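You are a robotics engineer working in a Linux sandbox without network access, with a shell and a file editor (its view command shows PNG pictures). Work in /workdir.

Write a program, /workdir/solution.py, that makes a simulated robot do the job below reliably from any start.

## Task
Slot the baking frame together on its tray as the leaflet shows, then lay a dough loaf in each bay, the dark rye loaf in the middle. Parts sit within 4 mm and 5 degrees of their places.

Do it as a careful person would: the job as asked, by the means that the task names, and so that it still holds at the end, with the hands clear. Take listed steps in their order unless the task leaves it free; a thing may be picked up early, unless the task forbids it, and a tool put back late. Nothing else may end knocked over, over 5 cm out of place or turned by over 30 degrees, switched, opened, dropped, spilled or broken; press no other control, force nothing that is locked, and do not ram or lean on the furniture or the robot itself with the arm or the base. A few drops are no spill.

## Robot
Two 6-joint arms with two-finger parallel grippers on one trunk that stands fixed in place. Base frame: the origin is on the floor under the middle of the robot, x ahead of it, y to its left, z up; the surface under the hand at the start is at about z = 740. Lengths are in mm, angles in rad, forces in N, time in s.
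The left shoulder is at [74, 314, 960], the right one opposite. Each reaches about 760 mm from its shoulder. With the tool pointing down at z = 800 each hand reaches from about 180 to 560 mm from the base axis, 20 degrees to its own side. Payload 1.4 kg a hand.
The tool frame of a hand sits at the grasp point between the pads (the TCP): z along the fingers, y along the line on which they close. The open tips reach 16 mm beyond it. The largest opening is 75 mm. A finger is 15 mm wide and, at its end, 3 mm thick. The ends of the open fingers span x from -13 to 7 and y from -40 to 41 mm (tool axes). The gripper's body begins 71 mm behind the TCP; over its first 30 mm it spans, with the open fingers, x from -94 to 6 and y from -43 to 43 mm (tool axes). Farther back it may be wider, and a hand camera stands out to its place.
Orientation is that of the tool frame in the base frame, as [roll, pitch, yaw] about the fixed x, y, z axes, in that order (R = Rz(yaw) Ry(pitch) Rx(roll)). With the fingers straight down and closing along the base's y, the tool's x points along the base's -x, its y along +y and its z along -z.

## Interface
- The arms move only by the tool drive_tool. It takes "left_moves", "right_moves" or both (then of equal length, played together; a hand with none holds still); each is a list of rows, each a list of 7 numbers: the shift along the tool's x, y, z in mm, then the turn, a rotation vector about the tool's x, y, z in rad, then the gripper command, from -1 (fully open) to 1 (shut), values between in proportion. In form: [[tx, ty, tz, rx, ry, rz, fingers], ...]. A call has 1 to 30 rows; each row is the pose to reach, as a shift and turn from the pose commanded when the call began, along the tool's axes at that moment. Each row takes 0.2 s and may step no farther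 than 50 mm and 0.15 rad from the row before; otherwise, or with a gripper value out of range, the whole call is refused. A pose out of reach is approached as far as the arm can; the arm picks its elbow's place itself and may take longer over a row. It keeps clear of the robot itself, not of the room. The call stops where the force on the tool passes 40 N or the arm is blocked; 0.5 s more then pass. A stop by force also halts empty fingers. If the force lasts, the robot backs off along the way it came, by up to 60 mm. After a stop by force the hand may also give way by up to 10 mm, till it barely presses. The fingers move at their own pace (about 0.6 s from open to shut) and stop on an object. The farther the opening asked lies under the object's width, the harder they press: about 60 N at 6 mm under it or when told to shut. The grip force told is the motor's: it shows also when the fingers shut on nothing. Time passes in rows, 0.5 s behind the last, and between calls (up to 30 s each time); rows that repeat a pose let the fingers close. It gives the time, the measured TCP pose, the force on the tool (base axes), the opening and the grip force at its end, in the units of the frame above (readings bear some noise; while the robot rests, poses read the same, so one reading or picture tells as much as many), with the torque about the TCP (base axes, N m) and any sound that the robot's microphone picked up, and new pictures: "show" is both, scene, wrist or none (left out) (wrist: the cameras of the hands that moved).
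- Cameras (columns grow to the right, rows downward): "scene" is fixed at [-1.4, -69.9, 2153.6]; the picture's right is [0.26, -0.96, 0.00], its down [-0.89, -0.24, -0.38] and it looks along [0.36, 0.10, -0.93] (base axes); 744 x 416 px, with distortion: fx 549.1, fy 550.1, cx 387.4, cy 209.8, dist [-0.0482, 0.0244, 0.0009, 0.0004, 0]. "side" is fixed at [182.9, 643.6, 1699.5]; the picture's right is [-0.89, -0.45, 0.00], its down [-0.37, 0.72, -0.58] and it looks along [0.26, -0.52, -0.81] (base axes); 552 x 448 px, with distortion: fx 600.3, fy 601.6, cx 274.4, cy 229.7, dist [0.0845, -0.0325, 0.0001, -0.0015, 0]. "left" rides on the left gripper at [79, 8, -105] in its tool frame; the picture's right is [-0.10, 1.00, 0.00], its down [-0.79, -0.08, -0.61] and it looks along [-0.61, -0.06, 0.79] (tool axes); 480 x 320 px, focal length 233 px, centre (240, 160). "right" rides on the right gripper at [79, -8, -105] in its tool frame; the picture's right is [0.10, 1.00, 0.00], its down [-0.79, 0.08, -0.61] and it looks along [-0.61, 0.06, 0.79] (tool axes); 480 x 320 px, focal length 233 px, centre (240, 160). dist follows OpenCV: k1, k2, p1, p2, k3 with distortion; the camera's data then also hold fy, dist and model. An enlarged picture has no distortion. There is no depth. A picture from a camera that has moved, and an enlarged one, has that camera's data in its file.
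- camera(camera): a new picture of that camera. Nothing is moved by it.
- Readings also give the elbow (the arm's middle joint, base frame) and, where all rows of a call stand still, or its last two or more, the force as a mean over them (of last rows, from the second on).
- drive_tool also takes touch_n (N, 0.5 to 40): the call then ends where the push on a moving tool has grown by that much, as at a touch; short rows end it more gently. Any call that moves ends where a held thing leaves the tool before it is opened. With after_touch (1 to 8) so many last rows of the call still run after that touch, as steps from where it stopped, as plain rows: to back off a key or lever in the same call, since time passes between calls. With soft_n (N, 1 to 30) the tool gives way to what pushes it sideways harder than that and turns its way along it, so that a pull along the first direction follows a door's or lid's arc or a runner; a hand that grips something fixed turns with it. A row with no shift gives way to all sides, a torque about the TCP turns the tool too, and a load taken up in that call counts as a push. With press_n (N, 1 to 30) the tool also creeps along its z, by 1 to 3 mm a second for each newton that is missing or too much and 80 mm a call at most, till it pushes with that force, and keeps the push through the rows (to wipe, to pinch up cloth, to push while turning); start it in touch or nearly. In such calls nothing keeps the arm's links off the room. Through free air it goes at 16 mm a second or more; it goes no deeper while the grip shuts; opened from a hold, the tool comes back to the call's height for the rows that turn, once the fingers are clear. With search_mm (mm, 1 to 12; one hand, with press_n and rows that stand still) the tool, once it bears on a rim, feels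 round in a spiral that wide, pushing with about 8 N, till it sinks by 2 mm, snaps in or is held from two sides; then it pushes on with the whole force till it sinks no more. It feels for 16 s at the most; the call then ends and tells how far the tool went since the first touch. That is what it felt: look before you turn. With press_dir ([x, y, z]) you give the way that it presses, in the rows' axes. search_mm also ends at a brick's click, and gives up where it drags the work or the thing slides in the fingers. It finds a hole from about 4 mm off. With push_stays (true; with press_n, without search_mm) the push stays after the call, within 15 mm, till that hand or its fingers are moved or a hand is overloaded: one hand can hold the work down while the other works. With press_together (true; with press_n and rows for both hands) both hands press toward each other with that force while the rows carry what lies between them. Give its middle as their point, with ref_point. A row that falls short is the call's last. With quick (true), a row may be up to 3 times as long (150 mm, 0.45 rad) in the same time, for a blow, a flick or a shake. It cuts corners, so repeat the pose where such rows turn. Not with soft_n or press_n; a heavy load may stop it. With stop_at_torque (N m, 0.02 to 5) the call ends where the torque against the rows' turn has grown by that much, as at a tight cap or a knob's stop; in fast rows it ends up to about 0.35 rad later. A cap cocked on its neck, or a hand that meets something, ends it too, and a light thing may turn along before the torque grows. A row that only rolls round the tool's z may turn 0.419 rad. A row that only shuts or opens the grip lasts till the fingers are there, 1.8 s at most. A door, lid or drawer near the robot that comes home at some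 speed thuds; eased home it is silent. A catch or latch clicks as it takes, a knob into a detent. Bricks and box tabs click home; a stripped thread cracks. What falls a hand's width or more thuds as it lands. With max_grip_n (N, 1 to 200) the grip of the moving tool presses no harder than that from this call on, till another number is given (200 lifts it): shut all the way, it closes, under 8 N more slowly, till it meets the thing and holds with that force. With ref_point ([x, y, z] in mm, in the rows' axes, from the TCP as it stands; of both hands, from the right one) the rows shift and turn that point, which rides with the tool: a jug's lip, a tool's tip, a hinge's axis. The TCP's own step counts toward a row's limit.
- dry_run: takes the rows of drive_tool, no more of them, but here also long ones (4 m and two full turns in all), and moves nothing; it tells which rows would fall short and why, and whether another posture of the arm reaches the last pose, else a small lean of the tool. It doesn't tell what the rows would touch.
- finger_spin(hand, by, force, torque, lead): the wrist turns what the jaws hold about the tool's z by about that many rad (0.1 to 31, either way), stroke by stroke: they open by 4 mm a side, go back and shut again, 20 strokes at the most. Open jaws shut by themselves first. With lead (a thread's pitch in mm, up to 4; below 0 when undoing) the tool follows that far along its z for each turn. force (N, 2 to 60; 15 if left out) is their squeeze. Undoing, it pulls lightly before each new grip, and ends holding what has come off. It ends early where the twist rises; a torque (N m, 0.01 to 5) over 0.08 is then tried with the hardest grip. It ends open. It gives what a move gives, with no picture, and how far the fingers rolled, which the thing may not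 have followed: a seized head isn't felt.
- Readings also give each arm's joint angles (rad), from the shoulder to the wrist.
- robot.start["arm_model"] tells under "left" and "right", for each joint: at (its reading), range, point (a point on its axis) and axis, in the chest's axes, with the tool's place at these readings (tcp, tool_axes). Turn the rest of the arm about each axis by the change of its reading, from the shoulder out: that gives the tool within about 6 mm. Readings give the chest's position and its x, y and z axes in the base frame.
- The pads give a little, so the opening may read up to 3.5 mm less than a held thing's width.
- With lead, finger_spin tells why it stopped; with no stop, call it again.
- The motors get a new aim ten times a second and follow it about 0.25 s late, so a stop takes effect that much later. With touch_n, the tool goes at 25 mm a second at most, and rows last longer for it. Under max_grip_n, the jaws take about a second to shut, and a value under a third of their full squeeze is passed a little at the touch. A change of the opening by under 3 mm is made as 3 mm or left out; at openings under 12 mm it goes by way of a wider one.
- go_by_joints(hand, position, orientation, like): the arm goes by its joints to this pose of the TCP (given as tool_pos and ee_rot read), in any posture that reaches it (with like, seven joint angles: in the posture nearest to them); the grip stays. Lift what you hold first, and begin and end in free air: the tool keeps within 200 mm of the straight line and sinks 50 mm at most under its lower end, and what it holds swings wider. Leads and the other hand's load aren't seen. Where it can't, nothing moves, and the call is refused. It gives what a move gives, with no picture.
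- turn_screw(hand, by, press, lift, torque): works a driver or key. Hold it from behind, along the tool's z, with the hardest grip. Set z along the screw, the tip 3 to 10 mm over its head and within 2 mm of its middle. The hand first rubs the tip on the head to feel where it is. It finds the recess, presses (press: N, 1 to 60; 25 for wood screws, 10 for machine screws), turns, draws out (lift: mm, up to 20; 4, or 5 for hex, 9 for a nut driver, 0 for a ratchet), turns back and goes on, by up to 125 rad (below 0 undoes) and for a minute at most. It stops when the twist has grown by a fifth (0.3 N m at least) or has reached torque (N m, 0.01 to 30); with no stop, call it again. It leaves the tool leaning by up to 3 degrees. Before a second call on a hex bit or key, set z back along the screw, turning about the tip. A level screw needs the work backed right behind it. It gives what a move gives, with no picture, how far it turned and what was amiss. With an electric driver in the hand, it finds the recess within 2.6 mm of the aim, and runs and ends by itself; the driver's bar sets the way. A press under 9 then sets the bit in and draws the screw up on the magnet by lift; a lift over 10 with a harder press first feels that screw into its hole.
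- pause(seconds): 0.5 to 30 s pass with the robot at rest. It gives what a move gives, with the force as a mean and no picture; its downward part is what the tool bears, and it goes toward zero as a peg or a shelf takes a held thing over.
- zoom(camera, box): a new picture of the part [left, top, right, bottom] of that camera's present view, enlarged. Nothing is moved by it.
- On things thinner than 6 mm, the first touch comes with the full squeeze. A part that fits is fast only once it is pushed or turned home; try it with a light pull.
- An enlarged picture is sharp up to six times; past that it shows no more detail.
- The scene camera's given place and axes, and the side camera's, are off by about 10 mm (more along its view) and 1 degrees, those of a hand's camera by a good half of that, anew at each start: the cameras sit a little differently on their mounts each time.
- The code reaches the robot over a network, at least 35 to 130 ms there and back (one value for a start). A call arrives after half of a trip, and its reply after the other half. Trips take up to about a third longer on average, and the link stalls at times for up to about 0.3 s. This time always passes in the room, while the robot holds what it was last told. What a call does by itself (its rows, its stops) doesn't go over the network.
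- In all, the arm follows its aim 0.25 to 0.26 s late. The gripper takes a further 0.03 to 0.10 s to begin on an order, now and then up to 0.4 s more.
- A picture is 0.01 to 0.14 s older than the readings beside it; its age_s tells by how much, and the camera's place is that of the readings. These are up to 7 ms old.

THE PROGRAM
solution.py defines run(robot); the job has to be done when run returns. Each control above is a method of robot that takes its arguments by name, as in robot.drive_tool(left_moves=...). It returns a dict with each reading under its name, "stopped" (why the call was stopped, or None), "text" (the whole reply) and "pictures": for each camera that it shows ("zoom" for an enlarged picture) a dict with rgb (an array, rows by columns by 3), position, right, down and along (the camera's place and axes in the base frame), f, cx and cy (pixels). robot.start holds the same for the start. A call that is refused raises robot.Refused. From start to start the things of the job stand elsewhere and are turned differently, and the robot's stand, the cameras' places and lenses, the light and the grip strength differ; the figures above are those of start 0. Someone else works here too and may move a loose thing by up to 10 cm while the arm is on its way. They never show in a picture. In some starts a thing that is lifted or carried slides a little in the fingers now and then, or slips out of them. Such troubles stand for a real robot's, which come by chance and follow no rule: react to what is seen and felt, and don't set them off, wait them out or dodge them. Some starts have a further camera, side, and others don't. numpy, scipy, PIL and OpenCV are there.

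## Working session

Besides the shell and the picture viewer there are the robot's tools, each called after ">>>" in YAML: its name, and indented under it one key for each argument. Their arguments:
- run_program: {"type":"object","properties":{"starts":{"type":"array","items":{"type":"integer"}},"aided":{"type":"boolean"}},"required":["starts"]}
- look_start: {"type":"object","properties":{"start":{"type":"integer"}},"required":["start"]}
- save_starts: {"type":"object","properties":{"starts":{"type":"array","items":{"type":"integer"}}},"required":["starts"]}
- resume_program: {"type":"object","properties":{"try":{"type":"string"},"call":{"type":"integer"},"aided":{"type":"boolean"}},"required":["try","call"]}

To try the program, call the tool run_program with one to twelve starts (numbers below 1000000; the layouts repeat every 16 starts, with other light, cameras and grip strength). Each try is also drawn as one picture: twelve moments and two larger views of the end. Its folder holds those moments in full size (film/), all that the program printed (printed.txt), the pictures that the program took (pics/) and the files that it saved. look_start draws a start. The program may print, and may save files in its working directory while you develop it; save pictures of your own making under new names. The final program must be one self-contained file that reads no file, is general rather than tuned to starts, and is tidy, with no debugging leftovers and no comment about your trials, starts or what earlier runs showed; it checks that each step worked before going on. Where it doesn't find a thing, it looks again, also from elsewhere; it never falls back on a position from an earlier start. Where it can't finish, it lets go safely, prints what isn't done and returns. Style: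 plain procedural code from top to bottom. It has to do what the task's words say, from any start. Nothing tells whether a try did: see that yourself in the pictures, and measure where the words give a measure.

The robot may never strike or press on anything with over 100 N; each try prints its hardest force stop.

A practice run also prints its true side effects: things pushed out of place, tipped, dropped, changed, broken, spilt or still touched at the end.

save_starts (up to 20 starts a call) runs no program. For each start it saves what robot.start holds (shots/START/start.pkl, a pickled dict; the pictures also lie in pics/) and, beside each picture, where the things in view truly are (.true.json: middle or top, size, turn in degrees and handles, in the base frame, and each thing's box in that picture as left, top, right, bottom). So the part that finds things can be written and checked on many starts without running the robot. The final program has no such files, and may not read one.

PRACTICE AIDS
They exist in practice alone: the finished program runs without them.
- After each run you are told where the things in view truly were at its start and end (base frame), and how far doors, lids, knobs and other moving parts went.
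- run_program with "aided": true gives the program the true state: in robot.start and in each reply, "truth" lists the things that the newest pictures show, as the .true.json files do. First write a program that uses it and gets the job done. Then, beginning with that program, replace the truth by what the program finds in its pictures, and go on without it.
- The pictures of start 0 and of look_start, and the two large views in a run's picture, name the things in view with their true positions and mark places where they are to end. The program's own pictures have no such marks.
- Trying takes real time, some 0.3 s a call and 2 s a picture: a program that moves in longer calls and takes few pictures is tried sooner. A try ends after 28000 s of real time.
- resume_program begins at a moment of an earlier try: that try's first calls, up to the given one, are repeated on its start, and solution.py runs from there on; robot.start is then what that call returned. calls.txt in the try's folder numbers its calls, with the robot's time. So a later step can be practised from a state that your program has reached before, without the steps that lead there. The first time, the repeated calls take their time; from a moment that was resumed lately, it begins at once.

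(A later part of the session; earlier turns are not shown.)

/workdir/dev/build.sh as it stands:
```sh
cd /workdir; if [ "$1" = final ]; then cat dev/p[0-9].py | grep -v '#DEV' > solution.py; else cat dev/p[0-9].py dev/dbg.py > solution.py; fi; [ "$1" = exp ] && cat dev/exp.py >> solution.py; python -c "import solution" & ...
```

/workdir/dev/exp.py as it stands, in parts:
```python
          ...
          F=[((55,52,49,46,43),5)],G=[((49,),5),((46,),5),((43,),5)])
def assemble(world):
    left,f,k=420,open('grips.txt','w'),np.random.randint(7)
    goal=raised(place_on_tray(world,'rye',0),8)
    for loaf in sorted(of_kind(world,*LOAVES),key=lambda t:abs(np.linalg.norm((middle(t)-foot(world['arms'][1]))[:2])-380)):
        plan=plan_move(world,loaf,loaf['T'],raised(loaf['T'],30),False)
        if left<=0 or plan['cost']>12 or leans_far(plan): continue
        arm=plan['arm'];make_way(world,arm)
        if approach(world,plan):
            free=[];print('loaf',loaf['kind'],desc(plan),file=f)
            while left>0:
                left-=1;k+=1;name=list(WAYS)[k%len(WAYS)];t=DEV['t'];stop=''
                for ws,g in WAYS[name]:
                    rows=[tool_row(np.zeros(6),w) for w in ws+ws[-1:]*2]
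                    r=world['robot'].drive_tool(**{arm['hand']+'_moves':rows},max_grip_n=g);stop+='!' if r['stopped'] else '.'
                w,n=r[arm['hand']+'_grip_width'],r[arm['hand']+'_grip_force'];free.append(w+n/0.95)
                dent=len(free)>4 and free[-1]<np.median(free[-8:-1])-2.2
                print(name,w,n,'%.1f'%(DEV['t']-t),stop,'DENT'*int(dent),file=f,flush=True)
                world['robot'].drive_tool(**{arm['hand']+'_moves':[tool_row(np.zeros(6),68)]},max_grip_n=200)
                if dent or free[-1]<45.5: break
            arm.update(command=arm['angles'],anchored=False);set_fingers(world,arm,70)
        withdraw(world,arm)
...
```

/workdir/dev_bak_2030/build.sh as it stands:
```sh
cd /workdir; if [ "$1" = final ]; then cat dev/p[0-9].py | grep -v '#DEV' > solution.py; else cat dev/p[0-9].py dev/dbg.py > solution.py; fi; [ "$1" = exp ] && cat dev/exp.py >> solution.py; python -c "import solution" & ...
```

>>> run_program:
  starts: [308,305,307,301,315,309,311,312,314,324,321,323]
  aided: true

```text
start 308: the program ran to its end; ended at 292 s after 152 calls; force stops 0; side effects: frame loaf1 broken; frame loaf2 broken; picture: runs/078_start308/film.png
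truly, at the start (base frame, mm): frame baking tray middle [310.0, -40.0, 748.0], turned 86.0 degrees; long frame side middle [450.0, 12.0, 767.0], turned -92.0 degrees; long frame side middle [488.0, 128.0, 767.0], turned -89.0 degrees; frame cross board middle [250.0, 223.0, 767.0], turned 7.0 degrees; frame cross board middle [350.0, 295.0, 767.0], turned 0.0 degrees; frame cross board middle [372.0, 331.0, 767.0], turned 2.0 degrees; frame cross board middle [419.0, 402.0, 767.0], turned -20.0 degrees; rye dough loaf middle [249.0, -459.0, 766.0], turned 13.0 degrees; white dough loaf middle [354.0, -340.0, 771.0], turned -85.0 degrees; white dough loaf middle [466.0, -346.0, 771.0], turned 139.0 degrees; floured loaf board middle [354.0, -340.0, 746.0], turned -80.0 degrees; baking frame leaflet middle [640.0, 24.0, 873.0], turned -87.0 degrees
truly, at the end (base frame, mm): frame baking tray middle [310.0, -40.0, 748.0], turned 86.0 degrees; long frame side middle [450.0, 12.0, 767.0], turned -92.0 degrees; long frame side middle [488.0, 128.0, 767.0], turned -89.0 degrees; frame cross board middle [250.0, 223.0, 767.0], turned 7.0 degrees; frame cross board middle [350.0, 295.0, 767.0], turned 0.0 degrees; frame cross board middle [372.0, 331.0, 767.0], turned 2.0 degrees; frame cross board middle [419.0, 402.0, 767.0], turned -20.0 degrees; rye dough loaf middle [251.0, -460.0, 765.0], turned 12.0 degrees; white dough loaf middle [355.0, -339.0, 771.0], turned -85.0 degrees; white dough loaf middle [466.0, -346.0, 771.0], turned 141.0 degrees; floured loaf board middle [354.0, -339.0, 746.0], turned -80.0 degrees
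calls 152 real 326

start 305: the program ran to its end; ended at 332 s after 184 calls; force stops 0; side effects: frame loaf0 broken; frame loaf1 broken; frame loaf2 broken; picture: runs/078_start305/film.png
truly, at the start (base frame, mm): frame baking tray middle [383.0, -108.0, 748.0], turned 87.0 degrees; long frame side middle [520.0, -115.0, 767.0], turned -93.0 degrees; long frame side middle [574.0, -4.0, 767.0], turned -92.0 degrees; frame cross board middle [338.0, 110.0, 767.0], turned -3.0 degrees; frame cross board middle [522.0, 191.0, 767.0], turned 3.0 degrees; frame cross board middle [405.0, 241.0, 767.0], turned -4.0 degrees; frame cross board middle [452.0, 332.0, 767.0], turned 26.0 degrees; rye dough loaf middle [285.0, -390.0, 765.0], turned 112.0 degrees; white dough loaf middle [482.0, -369.0, 771.0], turned -120.0 degrees; white dough loaf middle [626.0, -378.0, 765.0], turned 159.0 degrees; floured loaf board middle [454.0, -412.0, 746.0], turned -82.0 degrees; baking frame leaflet middle [766.0, -18.0, 873.0], turned -101.0 degrees
truly, at the end (base frame, mm): frame baking tray middle [383.0, -108.0, 748.0], turned 87.0 degrees; long frame side middle [520.0, -115.0, 767.0], turned -93.0 degrees; long frame side middle [574.0, -4.0, 767.0], turned -92.0 degrees; frame cross board middle [338.0, 110.0, 767.0], turned -3.0 degrees; frame cross board middle [522.0, 191.0, 767.0], turned 3.0 degrees; frame cross board middle [405.0, 241.0, 767.0], turned -4.0 degrees; frame cross board middle [452.0, 332.0, 767.0], turned 26.0 degrees; rye dough loaf middle [282.0, -387.0, 759.0], turned 110.0 degrees; white dough loaf middle [485.0, -369.0, 771.0], turned -119.0 degrees; white dough loaf middle [627.0, -377.0, 765.0], turned 158.0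 degrees; floured loaf board middle [456.0, -412.0, 746.0], turned -81.0 degrees
calls 184 real 330

start 307: the program ran to its end; ended at 219 s after 111 calls; force stops 0; side effects: frame loaf0 broken; frame loaf1 broken; picture: runs/078_start307/film.png
truly, at the start (base frame, mm): frame baking tray middle [378.0, -137.0, 748.0], turned -82.0 degrees; long frame side middle [543.0, -104.0, 767.0], turned -87.0 degrees; long frame side middle [610.0, -64.0, 767.0], turned -82.0 degrees; frame cross board middle [481.0, 87.0, 767.0], turned 6.0 degrees; frame cross board middle [409.0, 145.0, 767.0], turned 4.0 degrees; frame cross board middle [413.0, 195.0, 767.0], turned 5.0 degrees; frame cross board middle [522.0, 265.0, 767.0], turned -22.0 degrees; rye dough loaf middle [297.0, -505.0, 767.0], turned 124.0 degrees; white dough loaf middle [416.0, -407.0, 771.0], turned 71.0 degrees; white dough loaf middle [594.0, -387.0, 768.0], turned -34.0 degrees; floured loaf board middle [446.0, -435.0, 746.0], turned -84.0 degrees
truly, at the end (base frame, mm): frame baking tray middle [378.0, -137.0, 748.0], turned -82.0 degrees; long frame side middle [543.0, -104.0, 767.0], turned -87.0 degrees; long frame side middle [610.0, -64.0, 767.0], turned -82.0 degrees; frame cross board middle [481.0, 87.0, 767.0], turned 6.0 degrees; frame cross board middle [409.0, 145.0, 767.0], turned 4.0 degrees; frame cross board middle [413.0, 195.0, 767.0], turned 5.0 degrees; frame cross board middle [522.0, 265.0, 767.0], turned -22.0 degrees; rye dough loaf middle [296.0, -506.0, 767.0], turned 123.0 degrees; white dough loaf middle [414.0, -407.0, 771.0], turned 71.0 degrees; white dough loaf middle [595.0, -387.0, 768.0], turned -35.0 degrees; floured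 loaf board middle [446.0, -435.0, 746.0], turned -84.0 degrees
calls 111 real 259

start 301: the program ran to its end; ended at 154 s after 73 calls; force stops 0; side effects: none; picture: runs/078_start301/film.png
truly, at the start (base frame, mm): frame baking tray middle [314.0, -106.0, 748.0], turned -87.0 degrees; long frame side middle [473.0, -71.0, 767.0], turned -97.0 degrees; long frame side middle [580.0, -114.0, 767.0], turned -80.0 degrees; frame cross board middle [348.0, 122.0, 767.0], turned -9.0 degrees; frame cross board middle [401.0, 187.0, 767.0], turned -7.0 degrees; frame cross board middle [436.0, 245.0, 767.0], turned -1.0 degrees; frame cross board middle [364.0, 318.0, 767.0], turned -19.0 degrees; rye dough loaf middle [259.0, -450.0, 766.0], turned -11.0 degrees; white dough loaf middle [222.0, -350.0, 759.0], turned -87.0 degrees; white dough loaf middle [526.0, -433.0, 771.0], turned 142.0 degrees; floured loaf board middle [435.0, -460.0, 746.0], turned -109.0 degrees
truly, at the end (base frame, mm): frame baking tray middle [314.0, -106.0, 748.0], turned -87.0 degrees; long frame side middle [473.0, -71.0, 767.0], turned -97.0 degrees; long frame side middle [580.0, -114.0, 767.0], turned -80.0 degrees; frame cross board middle [348.0, 122.0, 767.0], turned -9.0 degrees; frame cross board middle [401.0, 187.0, 767.0], turned -7.0 degrees; frame cross board middle [436.0, 245.0, 767.0], turned -1.0 degrees; frame cross board middle [364.0, 318.0, 767.0], turned -19.0 degrees; rye dough loaf middle [259.0, -450.0, 766.0], turned -11.0 degrees; white dough loaf middle [222.0, -350.0, 759.0], turned -87.0 degrees; white dough loaf middle [527.0, -432.0, 771.0], turned 143.0 degrees; floured loaf board middle [435.0, -460.0, 746.0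], turned -109.0 degrees
calls 73 real 223

start 315: the program ran to its end; ended at 504 s after 290 calls; force stops 0; side effects: frame loaf2 broken; picture: runs/078_start315/film.png
truly, at the start (base frame, mm): frame baking tray middle [307.0, -78.0, 748.0], turned -93.0 degrees; long frame side middle [473.0, -95.0, 767.0], turned -81.0 degrees; long frame side middle [543.0, -48.0, 767.0], turned -89.0 degrees; frame cross board middle [305.0, 168.0, 767.0], turned 15.0 degrees; frame cross board middle [365.0, 230.0, 767.0], turned -9.0 degrees; frame cross board middle [341.0, 297.0, 767.0], turned -2.0 degrees; frame cross board middle [279.0, 385.0, 767.0], turned 37.0 degrees; rye dough loaf middle [161.0, -447.0, 759.0], turned 2.0 degrees; white dough loaf middle [309.0, -290.0, 766.0], turned -174.0 degrees; white dough loaf middle [447.0, -437.0, 771.0], turned 55.0 degrees; floured loaf board middle [343.0, -388.0, 746.0], turned -83.0 degrees
truly, at the end (base frame, mm): frame baking tray middle [307.0, -78.0, 748.0], turned -93.0 degrees; long frame side middle [473.0, -95.0, 767.0], turned -81.0 degrees; long frame side middle [543.0, -48.0, 767.0], turned -89.0 degrees; frame cross board middle [305.0, 168.0, 767.0], turned 15.0 degrees; frame cross board middle [365.0, 230.0, 767.0], turned -9.0 degrees; frame cross board middle [341.0, 297.0, 767.0], turned -2.0 degrees; frame cross board middle [279.0, 385.0, 767.0], turned 37.0 degrees; rye dough loaf middle [161.0, -447.0, 759.0], turned 2.0 degrees; white dough loaf middle [310.0, -291.0, 765.0], turned -176.0 degrees; white dough loaf middle [446.0, -436.0, 771.0], turned 57.0 degrees; floured loaf board middle [344.0, -389.0, 746.0], turned -83.0 degrees
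calls 290 real 446

start 309: the program ran to its end; ended at 275 s after 146 calls; force stops 0; side effects: frame loaf2 broken; picture: runs/078_start309/film.png
truly, at the start (base frame, mm): frame baking tray middle [415.0, -20.0, 748.0], turned -88.0 degrees; long frame side middle [549.0, -43.0, 767.0], turned -87.0 degrees; long frame side middle [629.0, -21.0, 767.0], turned -95.0 degrees; frame cross board middle [447.0, 189.0, 767.0], turned 6.0 degrees; frame cross board middle [392.0, 237.0, 767.0], turned 6.0 degrees; frame cross board middle [350.0, 284.0, 767.0], turned -6.0 degrees; frame cross board middle [588.0, 318.0, 767.0], turned 6.0 degrees; rye dough loaf middle [273.0, -378.0, 771.0], turned -68.0 degrees; white dough loaf middle [367.0, -387.0, 771.0], turned -60.0 degrees; white dough loaf middle [538.0, -321.0, 771.0], turned 61.0 degrees; floured loaf board middle [408.0, -358.0, 746.0], turned -72.0 degrees
truly, at the end (base frame, mm): frame baking tray middle [415.0, -20.0, 748.0], turned -88.0 degrees; long frame side middle [549.0, -43.0, 767.0], turned -87.0 degrees; long frame side middle [629.0, -21.0, 767.0], turned -95.0 degrees; frame cross board middle [447.0, 189.0, 767.0], turned 6.0 degrees; frame cross board middle [392.0, 237.0, 767.0], turned 6.0 degrees; frame cross board middle [350.0, 284.0, 767.0], turned -6.0 degrees; frame cross board middle [588.0, 318.0, 767.0], turned 6.0 degrees; rye dough loaf middle [272.0, -379.0, 771.0], turned -68.0 degrees; white dough loaf middle [366.0, -387.0, 771.0], turned -60.0 degrees; white dough loaf middle [539.0, -321.0, 771.0], turned 61.0 degrees; floured loaf board middle [408.0, -358.0, 746.0], turned -72.0 degrees
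calls 146 real 290

start 311: the program ran to its end; ended at 255 s after 138 calls; force stops 0; side effects: frame loaf0 broken; frame loaf1 broken; picture: runs/078_start311/film.png
truly, at the start (base frame, mm): frame baking tray middle [373.0, -34.0, 748.0], turned 99.0 degrees; long frame side middle [548.0, -29.0, 767.0], turned -89.0 degrees; long frame side middle [592.0, 8.0, 767.0], turned -90.0 degrees; frame cross board middle [472.0, 167.0, 767.0], turned 0.0 degrees; frame cross board middle [504.0, 218.0, 767.0], turned -1.0 degrees; frame cross board middle [455.0, 285.0, 767.0], turned 3.0 degrees; frame cross board middle [408.0, 352.0, 767.0], turned -21.0 degrees; rye dough loaf middle [313.0, -433.0, 765.0], turned -123.0 degrees; white dough loaf middle [486.0, -382.0, 771.0], turned -95.0 degrees; white dough loaf middle [582.0, -447.0, 771.0], turned -79.0 degrees; floured loaf board middle [486.0, -382.0, 746.0], turned -90.0 degrees
truly, at the end (base frame, mm): frame baking tray middle [373.0, -34.0, 748.0], turned 99.0 degrees; long frame side middle [548.0, -29.0, 767.0], turned -89.0 degrees; long frame side middle [592.0, 8.0, 767.0], turned -90.0 degrees; frame cross board middle [472.0, 167.0, 767.0], turned 0.0 degrees; frame cross board middle [504.0, 218.0, 767.0], turned -1.0 degrees; frame cross board middle [455.0, 285.0, 767.0], turned 3.0 degrees; frame cross board middle [408.0, 352.0, 767.0], turned -21.0 degrees; rye dough loaf middle [312.0, -434.0, 759.0], turned -118.0 degrees; white dough loaf middle [484.0, -383.0, 771.0], turned -96.0 degrees; white dough loaf middle [585.0, -446.0, 771.0], turned -79.0 degrees; floured loaf board middle [486.0, -383.0, 746.0], turned -90.0 degrees
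calls 138 real 301

start 312: the program ran to its end; ended at 246 s after 127 calls; force stops 0; side effects: frame loaf2 broken; picture: runs/078_start312/film.png
truly, at the start (base frame, mm): frame baking tray middle [410.0, 50.0, 748.0], turned -90.0 degrees; long frame side middle [549.0, 40.0, 767.0], turned -89.0 degrees; long frame side middle [584.0, 86.0, 767.0], turned -91.0 degrees; frame cross board middle [386.0, 294.0, 767.0], turned 2.0 degrees; frame cross board middle [495.0, 340.0, 767.0], turned 3.0 degrees; frame cross board middle [412.0, 379.0, 767.0], turned 0.0 degrees; frame cross board middle [355.0, 475.0, 767.0], turned 10.0 degrees; rye dough loaf middle [258.0, -139.0, 759.0], turned 81.0 degrees; white dough loaf middle [470.0, -231.0, 771.0], turned 62.0 degrees; white dough loaf middle [576.0, -321.0, 771.0], turned 127.0 degrees; floured loaf board middle [461.0, -301.0, 746.0], turned -95.0 degrees
truly, at the end (base frame, mm): frame baking tray middle [410.0, 50.0, 748.0], turned -90.0 degrees; long frame side middle [549.0, 40.0, 767.0], turned -89.0 degrees; long frame side middle [584.0, 86.0, 767.0], turned -91.0 degrees; frame cross board middle [386.0, 294.0, 767.0], turned 2.0 degrees; frame cross board middle [495.0, 340.0, 767.0], turned 3.0 degrees; frame cross board middle [412.0, 379.0, 767.0], turned 0.0 degrees; frame cross board middle [355.0, 475.0, 767.0], turned 10.0 degrees; rye dough loaf middle [258.0, -139.0, 759.0], turned 81.0 degrees; white dough loaf middle [470.0, -231.0, 771.0], turned 62.0 degrees; white dough loaf middle [577.0, -320.0, 771.0], turned 127.0 degrees; floured loaf board middle [461.0, -301.0, 746.0], turned -95.0 degrees
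calls 127 real 286

start 314: the program ran to its end; ended at 292 s after 163 calls; force stops 0; side effects: frame loaf0 broken; frame loaf2 broken; picture: runs/078_start314/film.png
truly, at the start (base frame, mm): frame baking tray middle [369.0, -30.0, 748.0], turned -88.0 degrees; long frame side middle [499.0, -71.0, 767.0], turned -90.0 degrees; long frame side middle [539.0, -8.0, 767.0], turned -86.0 degrees; frame cross board middle [426.0, 176.0, 767.0], turned -1.0 degrees; frame cross board middle [383.0, 236.0, 767.0], turned -2.0 degrees; frame cross board middle [316.0, 285.0, 767.0], turned 2.0 degrees; frame cross board middle [398.0, 368.0, 767.0], turned 19.0 degrees; rye dough loaf middle [286.0, -309.0, 771.0], turned 141.0 degrees; white dough loaf middle [419.0, -330.0, 771.0], turned 13.0 degrees; white dough loaf middle [482.0, -445.0, 771.0], turned 102.0 degrees; floured loaf board middle [398.0, -379.0, 746.0], turned -88.0 degrees; baking frame leaflet middle [713.0, -117.0, 873.0], turned -103.0 degrees
truly, at the end (base frame, mm): frame baking tray middle [369.0, -30.0, 748.0], turned -88.0 degrees; long frame side middle [499.0, -71.0, 767.0], turned -90.0 degrees; long frame side middle [539.0, -8.0, 767.0], turned -86.0 degrees; frame cross board middle [426.0, 176.0, 767.0], turned -1.0 degrees; frame cross board middle [383.0, 236.0, 767.0], turned -2.0 degrees; frame cross board middle [316.0, 285.0, 767.0], turned 2.0 degrees; frame cross board middle [398.0, 368.0, 767.0], turned 19.0 degrees; rye dough loaf middle [287.0, -308.0, 771.0], turned 142.0 degrees; white dough loaf middle [419.0, -329.0, 771.0], turned 12.0 degrees; white dough loaf middle [483.0, -445.0, 771.0], turned 102.0 degrees; floured loaf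 board middle [398.0, -379.0, 746.0], turned -88.0 degrees
calls 163 real 312

start 324: the program ran to its end; ended at 415 s after 227 calls; force stops 0; side effects: frame loaf0 broken; frame loaf1 broken; picture: runs/078_start324/film.png
truly, at the start (base frame, mm): frame baking tray middle [310.0, -40.0, 748.0], turned 86.0 degrees; long frame side middle [450.0, 12.0, 767.0], turned -92.0 degrees; long frame side middle [488.0, 128.0, 767.0], turned -89.0 degrees; frame cross board middle [250.0, 223.0, 767.0], turned 7.0 degrees; frame cross board middle [350.0, 295.0, 767.0], turned 0.0 degrees; frame cross board middle [372.0, 331.0, 767.0], turned 2.0 degrees; frame cross board middle [419.0, 402.0, 767.0], turned -20.0 degrees; rye dough loaf middle [249.0, -459.0, 766.0], turned 13.0 degrees; white dough loaf middle [354.0, -340.0, 771.0], turned -85.0 degrees; white dough loaf middle [466.0, -346.0, 771.0], turned 139.0 degrees; floured loaf board middle [354.0, -340.0, 746.0], turned -80.0 degrees; baking frame leaflet middle [640.0, 24.0, 873.0], turned -87.0 degrees
truly, at the end (base frame, mm): frame baking tray middle [310.0, -40.0, 748.0], turned 86.0 degrees; long frame side middle [450.0, 12.0, 767.0], turned -92.0 degrees; long frame side middle [488.0, 128.0, 767.0], turned -89.0 degrees; frame cross board middle [250.0, 223.0, 767.0], turned 7.0 degrees; frame cross board middle [350.0, 295.0, 767.0], turned 0.0 degrees; frame cross board middle [372.0, 331.0, 767.0], turned 2.0 degrees; frame cross board middle [419.0, 402.0, 767.0], turned -20.0 degrees; rye dough loaf middle [250.0, -461.0, 765.0], turned 12.0 degrees; white dough loaf middle [356.0, -339.0, 771.0], turned -86.0 degrees; white dough loaf middle [465.0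, -348.0, 771.0], turned 139.0 degrees; floured loaf board middle [354.0, -339.0, 746.0], turned -80.0 degrees
calls 227 real 395

start 321: the program ran to its end; ended at 209 s after 105 calls; force stops 0; side effects: frame loaf0 broken; frame loaf2 broken; picture: runs/078_start321/film.png
truly, at the start (base frame, mm): frame baking tray middle [383.0, -108.0, 748.0], turned 87.0 degrees; long frame side middle [520.0, -115.0, 767.0], turned -93.0 degrees; long frame side middle [574.0, -4.0, 767.0], turned -92.0 degrees; frame cross board middle [338.0, 110.0, 767.0], turned -3.0 degrees; frame cross board middle [522.0, 191.0, 767.0], turned 3.0 degrees; frame cross board middle [405.0, 241.0, 767.0], turned -4.0 degrees; frame cross board middle [452.0, 332.0, 767.0], turned 26.0 degrees; rye dough loaf middle [285.0, -390.0, 765.0], turned 112.0 degrees; white dough loaf middle [482.0, -369.0, 771.0], turned -120.0 degrees; white dough loaf middle [626.0, -378.0, 765.0], turned 159.0 degrees; floured loaf board middle [454.0, -412.0, 746.0], turned -82.0 degrees
truly, at the end (base frame, mm): frame baking tray middle [383.0, -108.0, 748.0], turned 87.0 degrees; long frame side middle [520.0, -115.0, 767.0], turned -93.0 degrees; long frame side middle [574.0, -4.0, 767.0], turned -92.0 degrees; frame cross board middle [338.0, 110.0, 767.0], turned -3.0 degrees; frame cross board middle [522.0, 191.0, 767.0], turned 3.0 degrees; frame cross board middle [405.0, 241.0, 767.0], turned -4.0 degrees; frame cross board middle [452.0, 332.0, 767.0], turned 26.0 degrees; rye dough loaf middle [283.0, -388.0, 759.0], turned 109.0 degrees; white dough loaf middle [453.0, -423.0, 771.0], turned -120.0 degrees; white dough loaf middle [626.0, -379.0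, 765.0], turned 157.0 degrees; floured loaf board middle [455.0, -412.0, 746.0], turned -82.0 degrees
calls 105 real 259

start 323: the program ran to its end; ended at 248 s after 131 calls; force stops 0; side effects: frame loaf1 broken; picture: runs/078_start323/film.png
truly, at the start (base frame, mm): frame baking tray middle [378.0, -137.0, 748.0], turned -82.0 degrees; long frame side middle [543.0, -104.0, 767.0], turned -87.0 degrees; long frame side middle [610.0, -64.0, 767.0], turned -82.0 degrees; frame cross board middle [481.0, 87.0, 767.0], turned 6.0 degrees; frame cross board middle [409.0, 145.0, 767.0], turned 4.0 degrees; frame cross board middle [413.0, 195.0, 767.0], turned 5.0 degrees; frame cross board middle [522.0, 265.0, 767.0], turned -22.0 degrees; rye dough loaf middle [297.0, -505.0, 767.0], turned 124.0 degrees; white dough loaf middle [416.0, -407.0, 771.0], turned 71.0 degrees; white dough loaf middle [594.0, -387.0, 768.0], turned -34.0 degrees; floured loaf board middle [446.0, -435.0, 746.0], turned -84.0 degrees
truly, at the end (base frame, mm): frame baking tray middle [378.0, -137.0, 748.0], turned -82.0 degrees; long frame side middle [543.0, -104.0, 767.0], turned -87.0 degrees; long frame side middle [610.0, -64.0, 767.0], turned -82.0 degrees; frame cross board middle [481.0, 87.0, 767.0], turned 6.0 degrees; frame cross board middle [409.0, 145.0, 767.0], turned 4.0 degrees; frame cross board middle [413.0, 195.0, 767.0], turned 5.0 degrees; frame cross board middle [522.0, 265.0, 767.0], turned -22.0 degrees; rye dough loaf middle [296.0, -506.0, 766.0], turned 121.0 degrees; white dough loaf middle [414.0, -407.0, 771.0], turned 71.0 degrees; white dough loaf middle [599.0, -387.0, 767.0], turned -40.0 degrees; floured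 loaf board middle [446.0, -435.0, 746.0], turned -84.0 degrees
calls 131 real 281
```

```bash
cd /workdir && cat > dev/g2.py <<'E'
import glob,sys,collections,numpy as np
S=collections.defaultdict(list)
for d in sorted(glob.glob('/workdir/runs/%s_*'%sys.argv[1])):
    L=[l.split() for l in open(d+'/grips.txt')];out=d[-3:]+': '
    for i,l in enumerate(L):
        if l[0]=='loaf': n=0;out+=' |'+l[1][0]+' ';continue
        n+=1;last=i+1==len(L) or L[i+1][0]=='loaf'
        S[l[0]].append((float(l[1]),float(l[2]),'!' in l[4],last))
        if last: out+='n%d '%n+' '.join('%s%s/%s%s'%(m[0],m[1],m[2],m[4].replace('.','')) for m in L[max(i-n+1,i-2):i+1])
    print(out)
for k,v in sorted(S.items()):
    v=np.array(v);print(k,len(v),'ends',int(v[:,3].sum()),'stops',int(v[:,2].sum()),'w pct',np.percentile(v[:,0],(0,5,50,95)).round(1),'f pct',np.percentile(v[:,1],(5,50,95,100)).round(1))
E
python dev/g2.py 078
```

```text
301:  |w n8 E45.4/3.8! F45.8/3.3 G43.5/2.5
305:  |w n6 D43.2/5.6 E44.0/4.7! F42.6/3.1! |r n29 E43.7/5.1! F45.6/3.4 G41.6/3.7! |w n6 D45.1/3.5 E44.6/3.6! F43.4/0.0!
307:  |w n13 D43.1/5.4 E42.1/6.7!! F36.6/8.6! |r n5 B38.6/12.4! C41.9/6.6 D42.0/2.9!
308:  |w n14 E42.9/4.6! F41.3/6.1! G43.2/0.1!! |w n7 E42.9/4.3!! F36.2/15.2! G41.6/2.3 |r n7 E41.6/5.8! F43.2/4.0 G43.2/0.1!
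309:  |w n7 A44.6/6.3 B45.8/3.7! C42.9/5.2 |w n11 E44.6/2.7! F37.2/10.7! G42.8/1.9 |r n9 G42.0/6.4 A41.8/7.9 B44.6/2.6
311:  |w n14 E43.4/3.6 F41.3/5.8! G36.6/7.6 |r n5 C43.8/3.8 D42.2/4.8 E42.9/0.4 |w n5 A44.2/5.0 B46.1/0.5! C42.9/3.4
312:  |w n5 E43.5/5.8! F42.8/6.5! G43.2/3.5 |r n8 F43.9/5.7 G43.5/3.5! A41.5/4.7! |w n6 E42.5/3.7! F36.0/14.8! G43.2/1.4
314:  |w n14 E44.1/5.2! F43.8/4.6 G43.1/3.4!!! |w n7 E44.0/4.5! F43.6/5.3 G42.5/0.2! |r n14 E43.6/5.0! F43.5/5.6 G43.2/0.0!!!
315:  |w n24 E43.4/4.4! F43.7/4.1 G38.4/5.0! |w n63 E43.4/3.4! F42.3/4.4! G43.7/1.6!
321:  |r n6 C43.4/5.0 D41.9/4.8! E42.8/0.9! |w n7 C46.2/2.9 D43.4/4.9 E42.8/1.0!!
323:  |w n5 E46.7/3.3! F46.9/3.6 G43.4/3.9! |r n5 C43.3/3.9 D42.5/4.4 E44.5/2.1! |w n11 G43.8/5.5!! A43.7/4.7 B46.1/0.2!
324:  |w n5 E44.3/6.0! F44.3/5.2 G43.6/3.5!! |w n14 E36.5/15.7!! F37.1/10.8! G43.0/2.0 |r n41 D43.0/4.3 E43.4/4.1! F43.0/0.1!
A 54 ends 1 stops 3 w pct [41.4 41.7 43.8 46. ] f pct [ 3.   4.6  7.  10.6]
B 54 ends 2 stops 47 w pct [38.6 39.6 44.8 46.8] f pct [ 0.3  3.5 10.5 15.6]
C 55 ends 2 stops 1 w pct [41.9 42.8 44.5 46.6] f pct [ 2.2  3.4  6.6 11.3]
D 55 ends 1 stops 5 w pct [41.2 41.9 43.4 46.8] f pct [3.1 4.8 6.6 8.4]
E 55 ends 4 stops 51 w pct [36.5 42.  43.7 45.5] f pct [ 1.8  4.3  6.  15.7]
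F 54 ends 4 stops 19 w pct [36.  36.9 43.5 45.7] f pct [ 3.1  4.6 10.7 15.2]
G 54 ends 17 stops 42 w pct [36.6 41.6 43.4 45. ] f pct [ 0.2  3.5  7.6 11.5]
```

```bash
cd /workdir; python - <<'E'
s=open('dev/exp_grip.py').read()
a=s.index('WAYS=');b=s.index('def assemble')
s=s[:a]+"WAYS=dict(U2=[((0,),2)],U3=[((0,),3)],U4=[((0,),4)],U5=[((0,),5)],U1=[((0,),1)])\n"+s[b:]
s=s.replace("dent=len(free)>4 and free[-1]<np.median(free[-8:-1])-2.2","dent=len(free)>5 and max(free[-2:])<np.median(free[:5])-2.5").replace("if dent or free[-1]<45.5: break","if dent: break").replace("420","300")
open('dev/exp_grip.py','w').write(s)
E
cp dev/exp_grip.py dev/exp.py; sh dev/build.sh exp; grep -n "def take" -A28 dev_bak_1620/p7.py; grep -n "def keeps_hold" -A14 dev_bak_1620/p7.py; grep -n "LOAF_SQUEEZE\|squeeze" dev/p[1-6].py
```

```text
2541 solution.py
92:def take(world, plan):
93-    """Shuts the fingers on the thing. Tells whether it is now between them."""
94-    arm, thing = plan["arm"], plan["thing"]
95-    if not approach(world, plan):
96-        return False
97-    if is_loaf(thing) and leans_far(plan):
98-        tuck(world, arm)
99-    set_fingers(world, arm, 0, max_grip_n=float(plan.get("squeeze", 200)))
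100-    if is_loaf(thing) and arm["width"] > LOAF_LOOSE:
101-        SAY("regrip w%.1f" % arm["width"])  #DEV
102-        set_fingers(world, arm, LOAF_RELEASE)
103-        set_fingers(world, arm, 0)
104-    slip = step_between(arm["tool"]["T"], stance(thing) @ plan["take"]) * (1, 0, 1, 0, 1, 0)
105-    thing.update(T=nudge(np.eye(4), slip) @ inverse(plan["held"]), parent=arm["tool"], level=False)
106-    if is_loaf(thing):
107-        shape, squash = thing["shape"], (1, (arm["width"] + 0.8) / LOAF_SIZE[1], 1)
108-        thing["shape"] = dict(shape, hull=shape["hull"] * squash, blocks=shape["blocks"] * squash)
109-    arm["held"] = thing
110-    DEV["held"] = inverse(plan["held"])  #DEV
111-    return keeps_hold(world, arm)
112-
113-
114-def ease_out(world, arm):
115-    """Begins to lift a board away from any neighbour that stands so close that it could be toppled."""
116-    board = arm["held"]
117-    outline = apply(placed(board), box(np.linspace(-0.5, 0.5, 30) * LENGTH[board["kind"]], (0,), (5, HEIGHT - 5)))
118-    shifts = np.outer((0, -6, 6, -12, 12, -18, 18), unit(placed(board)[:3, 1] * (1, 1, 0)))
119-    gaps = [distance_to(t, outline + shifts[:, None]).min(1) for t in others_than(world, board) if t["kind"] in LENGTH]
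120-    shift = shifts[np.min(gaps + [np.full(len(shifts), 22)], 0).argmax()]
39:def keeps_hold(world, arm):
40-    """Tells whether the thing is still between the fingers; if not, it is no longer known where it is."""
41-    thing = arm["held"]
42-    if thing and not 0.55 < arm["width"] / thing["shape"]["size"][abs(thing["T"][1, :3]).argmax()] < 1.3:
43-        SAY("DROPPED width %.1f" % arm["width"])  #DEV
44-        world["things"] = others_than(world, thing)
45-        let_go(world, arm, min(OPEN, arm["width"] + 12))
46-        withdraw(world, arm)
47-    return arm["held"] is not None
48-
49-
50-def grip_pose(world, plan, height=0.0):
51-    """The tool's pose that high over its grip, or as low as the floor lets its open fingers go."""
52-    pose = stance(plan["thing"]) @ plan["take"]
53-    return backed(pose, max(height, 1 - height_over_floor(world, apply(pose, plan["points"]))))
dev/p3.py:151:               width=start[hand + "_grip_width"], squeeze=0.0, tool=tool, camera=camera, held=None, failed=[],
dev/p4.py:23:    arm.update(angles=angles, width=reply[arm["hand"] + "_grip_width"], squeeze=reply[arm["hand"] + "_grip_force"])
dev/p6.py:6:LOAF_SQUEEZE = 5.0  # N; dough keeps a dent from about 7 N on
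dev/p6.py:37:    return dict(take=pose, held=pose, span=LOAF_SIZE[1], opening=opening, squeeze=LOAF_SQUEEZE)
dev/p6.py:48:    return dict(loaf_grip(shift, tilt, lean, 12), held=swung["held"], opening=58.0, squeeze=3.0)
```

>>> run_program:
  starts: [308,305,307,301,315,309,311,312]
  aided: true

```text
start 308: the program ran to its end; ended at 1229 s after 669 calls; force stops 0; side effects: none; picture: runs/079_start308/film.png
truly, at the start (base frame, mm): frame baking tray middle [310.0, -40.0, 748.0], turned 86.0 degrees; long frame side middle [450.0, 12.0, 767.0], turned -92.0 degrees; long frame side middle [488.0, 128.0, 767.0], turned -89.0 degrees; frame cross board middle [250.0, 223.0, 767.0], turned 7.0 degrees; frame cross board middle [350.0, 295.0, 767.0], turned 0.0 degrees; frame cross board middle [372.0, 331.0, 767.0], turned 2.0 degrees; frame cross board middle [419.0, 402.0, 767.0], turned -20.0 degrees; rye dough loaf middle [249.0, -459.0, 766.0], turned 13.0 degrees; white dough loaf middle [354.0, -340.0, 771.0], turned -85.0 degrees; white dough loaf middle [466.0, -346.0, 771.0], turned 139.0 degrees; floured loaf board middle [354.0, -340.0, 746.0], turned -80.0 degrees; baking frame leaflet middle [640.0, 24.0, 873.0], turned -87.0 degrees
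truly, at the end (base frame, mm): frame baking tray middle [310.0, -40.0, 748.0], turned 86.0 degrees; long frame side middle [450.0, 12.0, 767.0], turned -92.0 degrees; long frame side middle [488.0, 128.0, 767.0], turned -89.0 degrees; frame cross board middle [250.0, 223.0, 767.0], turned 7.0 degrees; frame cross board middle [350.0, 295.0, 767.0], turned 0.0 degrees; frame cross board middle [372.0, 331.0, 767.0], turned 2.0 degrees; frame cross board middle [419.0, 402.0, 767.0], turned -20.0 degrees; rye dough loaf middle [254.0, -471.0, 759.0], turned -1.0 degrees; white dough loaf middle [319.0, -363.0, 771.0], turned -96.0 degrees; white dough loaf middle [486.0, -364.0, 765.0], turned 135.0 degrees; floured loaf board middle [315.0, -363.0, 746.0], turned -93.0 degrees
calls 669 real 955

start 305: the program ran to its end; ended at 1140 s after 648 calls; force stops 0; side effects: none; picture: runs/079_start305/film.png
truly, at the start (base frame, mm): frame baking tray middle [383.0, -108.0, 748.0], turned 87.0 degrees; long frame side middle [520.0, -115.0, 767.0], turned -93.0 degrees; long frame side middle [574.0, -4.0, 767.0], turned -92.0 degrees; frame cross board middle [338.0, 110.0, 767.0], turned -3.0 degrees; frame cross board middle [522.0, 191.0, 767.0], turned 3.0 degrees; frame cross board middle [405.0, 241.0, 767.0], turned -4.0 degrees; frame cross board middle [452.0, 332.0, 767.0], turned 26.0 degrees; rye dough loaf middle [285.0, -390.0, 765.0], turned 112.0 degrees; white dough loaf middle [482.0, -369.0, 771.0], turned -120.0 degrees; white dough loaf middle [626.0, -378.0, 765.0], turned 159.0 degrees; floured loaf board middle [454.0, -412.0, 746.0], turned -82.0 degrees; baking frame leaflet middle [766.0, -18.0, 873.0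], turned -101.0 degrees
truly, at the end (base frame, mm): frame baking tray middle [383.0, -108.0, 748.0], turned 87.0 degrees; long frame side middle [520.0, -115.0, 767.0], turned -93.0 degrees; long frame side middle [574.0, -4.0, 767.0], turned -92.0 degrees; frame cross board middle [338.0, 110.0, 767.0], turned -3.0 degrees; frame cross board middle [522.0, 191.0, 767.0], turned 3.0 degrees; frame cross board middle [405.0, 241.0, 767.0], turned -4.0 degrees; frame cross board middle [452.0, 332.0, 767.0], turned 26.0 degrees; rye dough loaf middle [283.0, -392.0, 759.0], turned 102.0 degrees; white dough loaf middle [478.0, -363.0, 771.0], turned -115.0 degrees; white dough loaf middle [629.0, -379.0, 765.0], turned 160.0 degrees; floured loaf board middle [458.0, -417.0, 746.0], turned -82.0 degrees
calls 648 real 910

start 307: the program ran to its end; ended at 1164 s after 649 calls; force stops 0; side effects: none; picture: runs/079_start307/film.png
truly, at the start (base frame, mm): frame baking tray middle [378.0, -137.0, 748.0], turned -82.0 degrees; long frame side middle [543.0, -104.0, 767.0], turned -87.0 degrees; long frame side middle [610.0, -64.0, 767.0], turned -82.0 degrees; frame cross board middle [481.0, 87.0, 767.0], turned 6.0 degrees; frame cross board middle [409.0, 145.0, 767.0], turned 4.0 degrees; frame cross board middle [413.0, 195.0, 767.0], turned 5.0 degrees; frame cross board middle [522.0, 265.0, 767.0], turned -22.0 degrees; rye dough loaf middle [297.0, -505.0, 767.0], turned 124.0 degrees; white dough loaf middle [416.0, -407.0, 771.0], turned 71.0 degrees; white dough loaf middle [594.0, -387.0, 768.0], turned -34.0 degrees; floured loaf board middle [446.0, -435.0, 746.0], turned -84.0 degrees
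truly, at the end (base frame, mm): frame baking tray middle [378.0, -137.0, 748.0], turned -82.0 degrees; long frame side middle [543.0, -104.0, 767.0], turned -87.0 degrees; long frame side middle [610.0, -64.0, 767.0], turned -82.0 degrees; frame cross board middle [481.0, 87.0, 767.0], turned 6.0 degrees; frame cross board middle [409.0, 145.0, 767.0], turned 4.0 degrees; frame cross board middle [413.0, 195.0, 767.0], turned 5.0 degrees; frame cross board middle [522.0, 265.0, 767.0], turned -22.0 degrees; rye dough loaf middle [291.0, -507.0, 765.0], turned 117.0 degrees; white dough loaf middle [416.0, -408.0, 771.0], turned 68.0 degrees; white dough loaf middle [600.0, -386.0, 767.0], turned -38.0 degrees; floured loaf board middle [446.0, -434.0, 746.0], turned -84.0 degrees
calls 649 real 944

start 301: the program ran to its end; ended at 1163 s after 649 calls; force stops 0; side effects: none; picture: runs/079_start301/film.png
truly, at the start (base frame, mm): frame baking tray middle [314.0, -106.0, 748.0], turned -87.0 degrees; long frame side middle [473.0, -71.0, 767.0], turned -97.0 degrees; long frame side middle [580.0, -114.0, 767.0], turned -80.0 degrees; frame cross board middle [348.0, 122.0, 767.0], turned -9.0 degrees; frame cross board middle [401.0, 187.0, 767.0], turned -7.0 degrees; frame cross board middle [436.0, 245.0, 767.0], turned -1.0 degrees; frame cross board middle [364.0, 318.0, 767.0], turned -19.0 degrees; rye dough loaf middle [259.0, -450.0, 766.0], turned -11.0 degrees; white dough loaf middle [222.0, -350.0, 759.0], turned -87.0 degrees; white dough loaf middle [526.0, -433.0, 771.0], turned 142.0 degrees; floured loaf board middle [435.0, -460.0, 746.0], turned -109.0 degrees
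truly, at the end (base frame, mm): frame baking tray middle [314.0, -106.0, 748.0], turned -87.0 degrees; long frame side middle [473.0, -71.0, 767.0], turned -97.0 degrees; long frame side middle [580.0, -114.0, 767.0], turned -80.0 degrees; frame cross board middle [348.0, 122.0, 767.0], turned -9.0 degrees; frame cross board middle [401.0, 187.0, 767.0], turned -7.0 degrees; frame cross board middle [436.0, 245.0, 767.0], turned -1.0 degrees; frame cross board middle [364.0, 318.0, 767.0], turned -19.0 degrees; rye dough loaf middle [256.0, -449.0, 765.0], turned -10.0 degrees; white dough loaf middle [222.0, -350.0, 759.0], turned -87.0 degrees; white dough loaf middle [551.0, -445.0, 771.0], turned 148.0 degrees; floured loaf board middle [436.0, -460.0, 746.0], turned -109.0 degrees
calls 649 real 933

start 315: the program ran to its end; ended at 1132 s after 649 calls; force stops 0; side effects: none; picture: runs/079_start315/film.png
truly, at the start (base frame, mm): frame baking tray middle [307.0, -78.0, 748.0], turned -93.0 degrees; long frame side middle [473.0, -95.0, 767.0], turned -81.0 degrees; long frame side middle [543.0, -48.0, 767.0], turned -89.0 degrees; frame cross board middle [305.0, 168.0, 767.0], turned 15.0 degrees; frame cross board middle [365.0, 230.0, 767.0], turned -9.0 degrees; frame cross board middle [341.0, 297.0, 767.0], turned -2.0 degrees; frame cross board middle [279.0, 385.0, 767.0], turned 37.0 degrees; rye dough loaf middle [161.0, -447.0, 759.0], turned 2.0 degrees; white dough loaf middle [309.0, -290.0, 766.0], turned -174.0 degrees; white dough loaf middle [447.0, -437.0, 771.0], turned 55.0 degrees; floured loaf board middle [343.0, -388.0, 746.0], turned -83.0 degrees
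truly, at the end (base frame, mm): frame baking tray middle [307.0, -78.0, 748.0], turned -93.0 degrees; long frame side middle [473.0, -95.0, 767.0], turned -81.0 degrees; long frame side middle [543.0, -48.0, 767.0], turned -89.0 degrees; frame cross board middle [305.0, 168.0, 767.0], turned 15.0 degrees; frame cross board middle [365.0, 230.0, 767.0], turned -9.0 degrees; frame cross board middle [341.0, 297.0, 767.0], turned -2.0 degrees; frame cross board middle [279.0, 385.0, 767.0], turned 37.0 degrees; rye dough loaf middle [161.0, -447.0, 759.0], turned 2.0 degrees; white dough loaf middle [308.0, -286.0, 765.0], turned -175.0 degrees; white dough loaf middle [453.0, -441.0, 771.0], turned 53.0 degrees; floured loaf board middle [343.0, -388.0, 746.0], turned -83.0 degrees
calls 649 real 920

start 309: the program ran to its end; ended at 1145 s after 648 calls; force stops 0; side effects: none; picture: runs/079_start309/film.png
truly, at the start (base frame, mm): frame baking tray middle [415.0, -20.0, 748.0], turned -88.0 degrees; long frame side middle [549.0, -43.0, 767.0], turned -87.0 degrees; long frame side middle [629.0, -21.0, 767.0], turned -95.0 degrees; frame cross board middle [447.0, 189.0, 767.0], turned 6.0 degrees; frame cross board middle [392.0, 237.0, 767.0], turned 6.0 degrees; frame cross board middle [350.0, 284.0, 767.0], turned -6.0 degrees; frame cross board middle [588.0, 318.0, 767.0], turned 6.0 degrees; rye dough loaf middle [273.0, -378.0, 771.0], turned -68.0 degrees; white dough loaf middle [367.0, -387.0, 771.0], turned -60.0 degrees; white dough loaf middle [538.0, -321.0, 771.0], turned 61.0 degrees; floured loaf board middle [408.0, -358.0, 746.0], turned -72.0 degrees
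truly, at the end (base frame, mm): frame baking tray middle [415.0, -20.0, 748.0], turned -88.0 degrees; long frame side middle [549.0, -43.0, 767.0], turned -87.0 degrees; long frame side middle [629.0, -21.0, 767.0], turned -95.0 degrees; frame cross board middle [447.0, 189.0, 767.0], turned 6.0 degrees; frame cross board middle [392.0, 237.0, 767.0], turned 6.0 degrees; frame cross board middle [350.0, 284.0, 767.0], turned -6.0 degrees; frame cross board middle [588.0, 318.0, 767.0], turned 6.0 degrees; rye dough loaf middle [272.0, -378.0, 771.0], turned -68.0 degrees; white dough loaf middle [371.0, -384.0, 771.0], turned -56.0 degrees; white dough loaf middle [537.0, -322.0, 771.0], turned 61.0 degrees; floured loaf board middle [407.0, -358.0, 746.0], turned -72.0 degrees
calls 648 real 895

start 311: the program ran to its end; ended at 1128 s after 652 calls; force stops 0; side effects: none; picture: runs/079_start311/film.png
truly, at the start (base frame, mm): frame baking tray middle [373.0, -34.0, 748.0], turned 99.0 degrees; long frame side middle [548.0, -29.0, 767.0], turned -89.0 degrees; long frame side middle [592.0, 8.0, 767.0], turned -90.0 degrees; frame cross board middle [472.0, 167.0, 767.0], turned 0.0 degrees; frame cross board middle [504.0, 218.0, 767.0], turned -1.0 degrees; frame cross board middle [455.0, 285.0, 767.0], turned 3.0 degrees; frame cross board middle [408.0, 352.0, 767.0], turned -21.0 degrees; rye dough loaf middle [313.0, -433.0, 765.0], turned -123.0 degrees; white dough loaf middle [486.0, -382.0, 771.0], turned -95.0 degrees; white dough loaf middle [582.0, -447.0, 771.0], turned -79.0 degrees; floured loaf board middle [486.0, -382.0, 746.0], turned -90.0 degrees
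truly, at the end (base frame, mm): frame baking tray middle [373.0, -34.0, 748.0], turned 99.0 degrees; long frame side middle [548.0, -29.0, 767.0], turned -89.0 degrees; long frame side middle [592.0, 8.0, 767.0], turned -90.0 degrees; frame cross board middle [472.0, 167.0, 767.0], turned 0.0 degrees; frame cross board middle [504.0, 218.0, 767.0], turned -1.0 degrees; frame cross board middle [455.0, 285.0, 767.0], turned 3.0 degrees; frame cross board middle [408.0, 352.0, 767.0], turned -21.0 degrees; rye dough loaf middle [310.0, -432.0, 759.0], turned -115.0 degrees; white dough loaf middle [489.0, -388.0, 771.0], turned -99.0 degrees; white dough loaf middle [582.0, -447.0, 771.0], turned -79.0 degrees; floured loaf board middle [486.0, -382.0, 746.0], turned -90.0 degrees
calls 652 real 864

start 312: the program ran to its end; ended at 1173 s after 648 calls; force stops 0; side effects: none; picture: runs/079_start312/film.png
truly, at the start (base frame, mm): frame baking tray middle [410.0, 50.0, 748.0], turned -90.0 degrees; long frame side middle [549.0, 40.0, 767.0], turned -89.0 degrees; long frame side middle [584.0, 86.0, 767.0], turned -91.0 degrees; frame cross board middle [386.0, 294.0, 767.0], turned 2.0 degrees; frame cross board middle [495.0, 340.0, 767.0], turned 3.0 degrees; frame cross board middle [412.0, 379.0, 767.0], turned 0.0 degrees; frame cross board middle [355.0, 475.0, 767.0], turned 10.0 degrees; rye dough loaf middle [258.0, -139.0, 759.0], turned 81.0 degrees; white dough loaf middle [470.0, -231.0, 771.0], turned 62.0 degrees; white dough loaf middle [576.0, -321.0, 771.0], turned 127.0 degrees; floured loaf board middle [461.0, -301.0, 746.0], turned -95.0 degrees
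truly, at the end (base frame, mm): frame baking tray middle [410.0, 50.0, 748.0], turned -90.0 degrees; long frame side middle [549.0, 40.0, 767.0], turned -89.0 degrees; long frame side middle [584.0, 86.0, 767.0], turned -91.0 degrees; frame cross board middle [386.0, 294.0, 767.0], turned 2.0 degrees; frame cross board middle [495.0, 340.0, 767.0], turned 3.0 degrees; frame cross board middle [412.0, 379.0, 767.0], turned 0.0 degrees; frame cross board middle [355.0, 475.0, 767.0], turned 10.0 degrees; rye dough loaf middle [258.0, -139.0, 759.0], turned 81.0 degrees; white dough loaf middle [474.0, -214.0, 765.0], turned 57.0 degrees; white dough loaf middle [602.0, -367.0, 771.0], turned 122.0 degrees; floured loaf board middle [498.0, -348.0, 746.0], turned -103.0 degrees
calls 648 real 954
```

```bash
cd /workdir && python dev/g2.py 079 | tail -5; python - <<'E'
import glob,collections,numpy as np
S=collections.defaultdict(list)
for d in glob.glob('/workdir/runs/079_*'):
    for l in open(d+'/grips.txt'):
        l=l.split()
        if l[0]!='loaf': S[l[0]].append((float(l[1]),float(l[2])))
for k,v in sorted(S.items()):
    v=np.array(v);print(k,'force hist',np.histogram(v[:,1],[0,1,2,3,4,5,6,7,8,9,10,11,12,13,15,30])[0],'width',np.histogram(v[:,0],np.arange(36,54,1.5))[0])
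E
```

```text
U1 480 ends 1 stops 0 w pct [42.8 45.6 49.2 50.1] f pct [0.5 1.2 3.2 7.1]
U2 480 ends 1 stops 0 w pct [42.8 44.5 46.2 49.2] f pct [ 1.5  2.7  4.6 21.4]
U3 480 ends 4 stops 0 w pct [42.4 44.4 45.9 46.8] f pct [ 2.3  3.2  6.4 18.9]
U4 479 ends 1 stops 0 w pct [42.6 44.  45.6 46.4] f pct [ 2.6  3.8  7.3 10.4]
U5 480 ends 2 stops 0 w pct [41.9 43.5 44.3 45.9] f pct [ 3.1  5.1  7.  12. ]
U1 force hist [153 248  46  27   2   3   0   1   0   0   0   0   0   0   0] width [  0   0   0   0   1   3  36  56 245 139   0]
U2 force hist [  3  58 221 127  59   7   1   0   0   1   1   0   0   0   2] width [  0   0   0   0   3  74 191 174  31   7   0]
U3 force hist [  0   3 181 209  45  13  12   8   4   3   1   0   0   0   1] width [  0   0   0   0   6  45 327  93   9   0   0]
U4 force hist [  0   1  71 180 111  65  23  12  10   4   2   0   0   0   0] width [  0   0   0   0   6 171 280  22   0   0   0]
U5 force hist [  1   0  12  69 130 183  56  19   5   0   3   1   1   0   0] width [  0   0   0   1  21 370  74  14   0   0   0]
```

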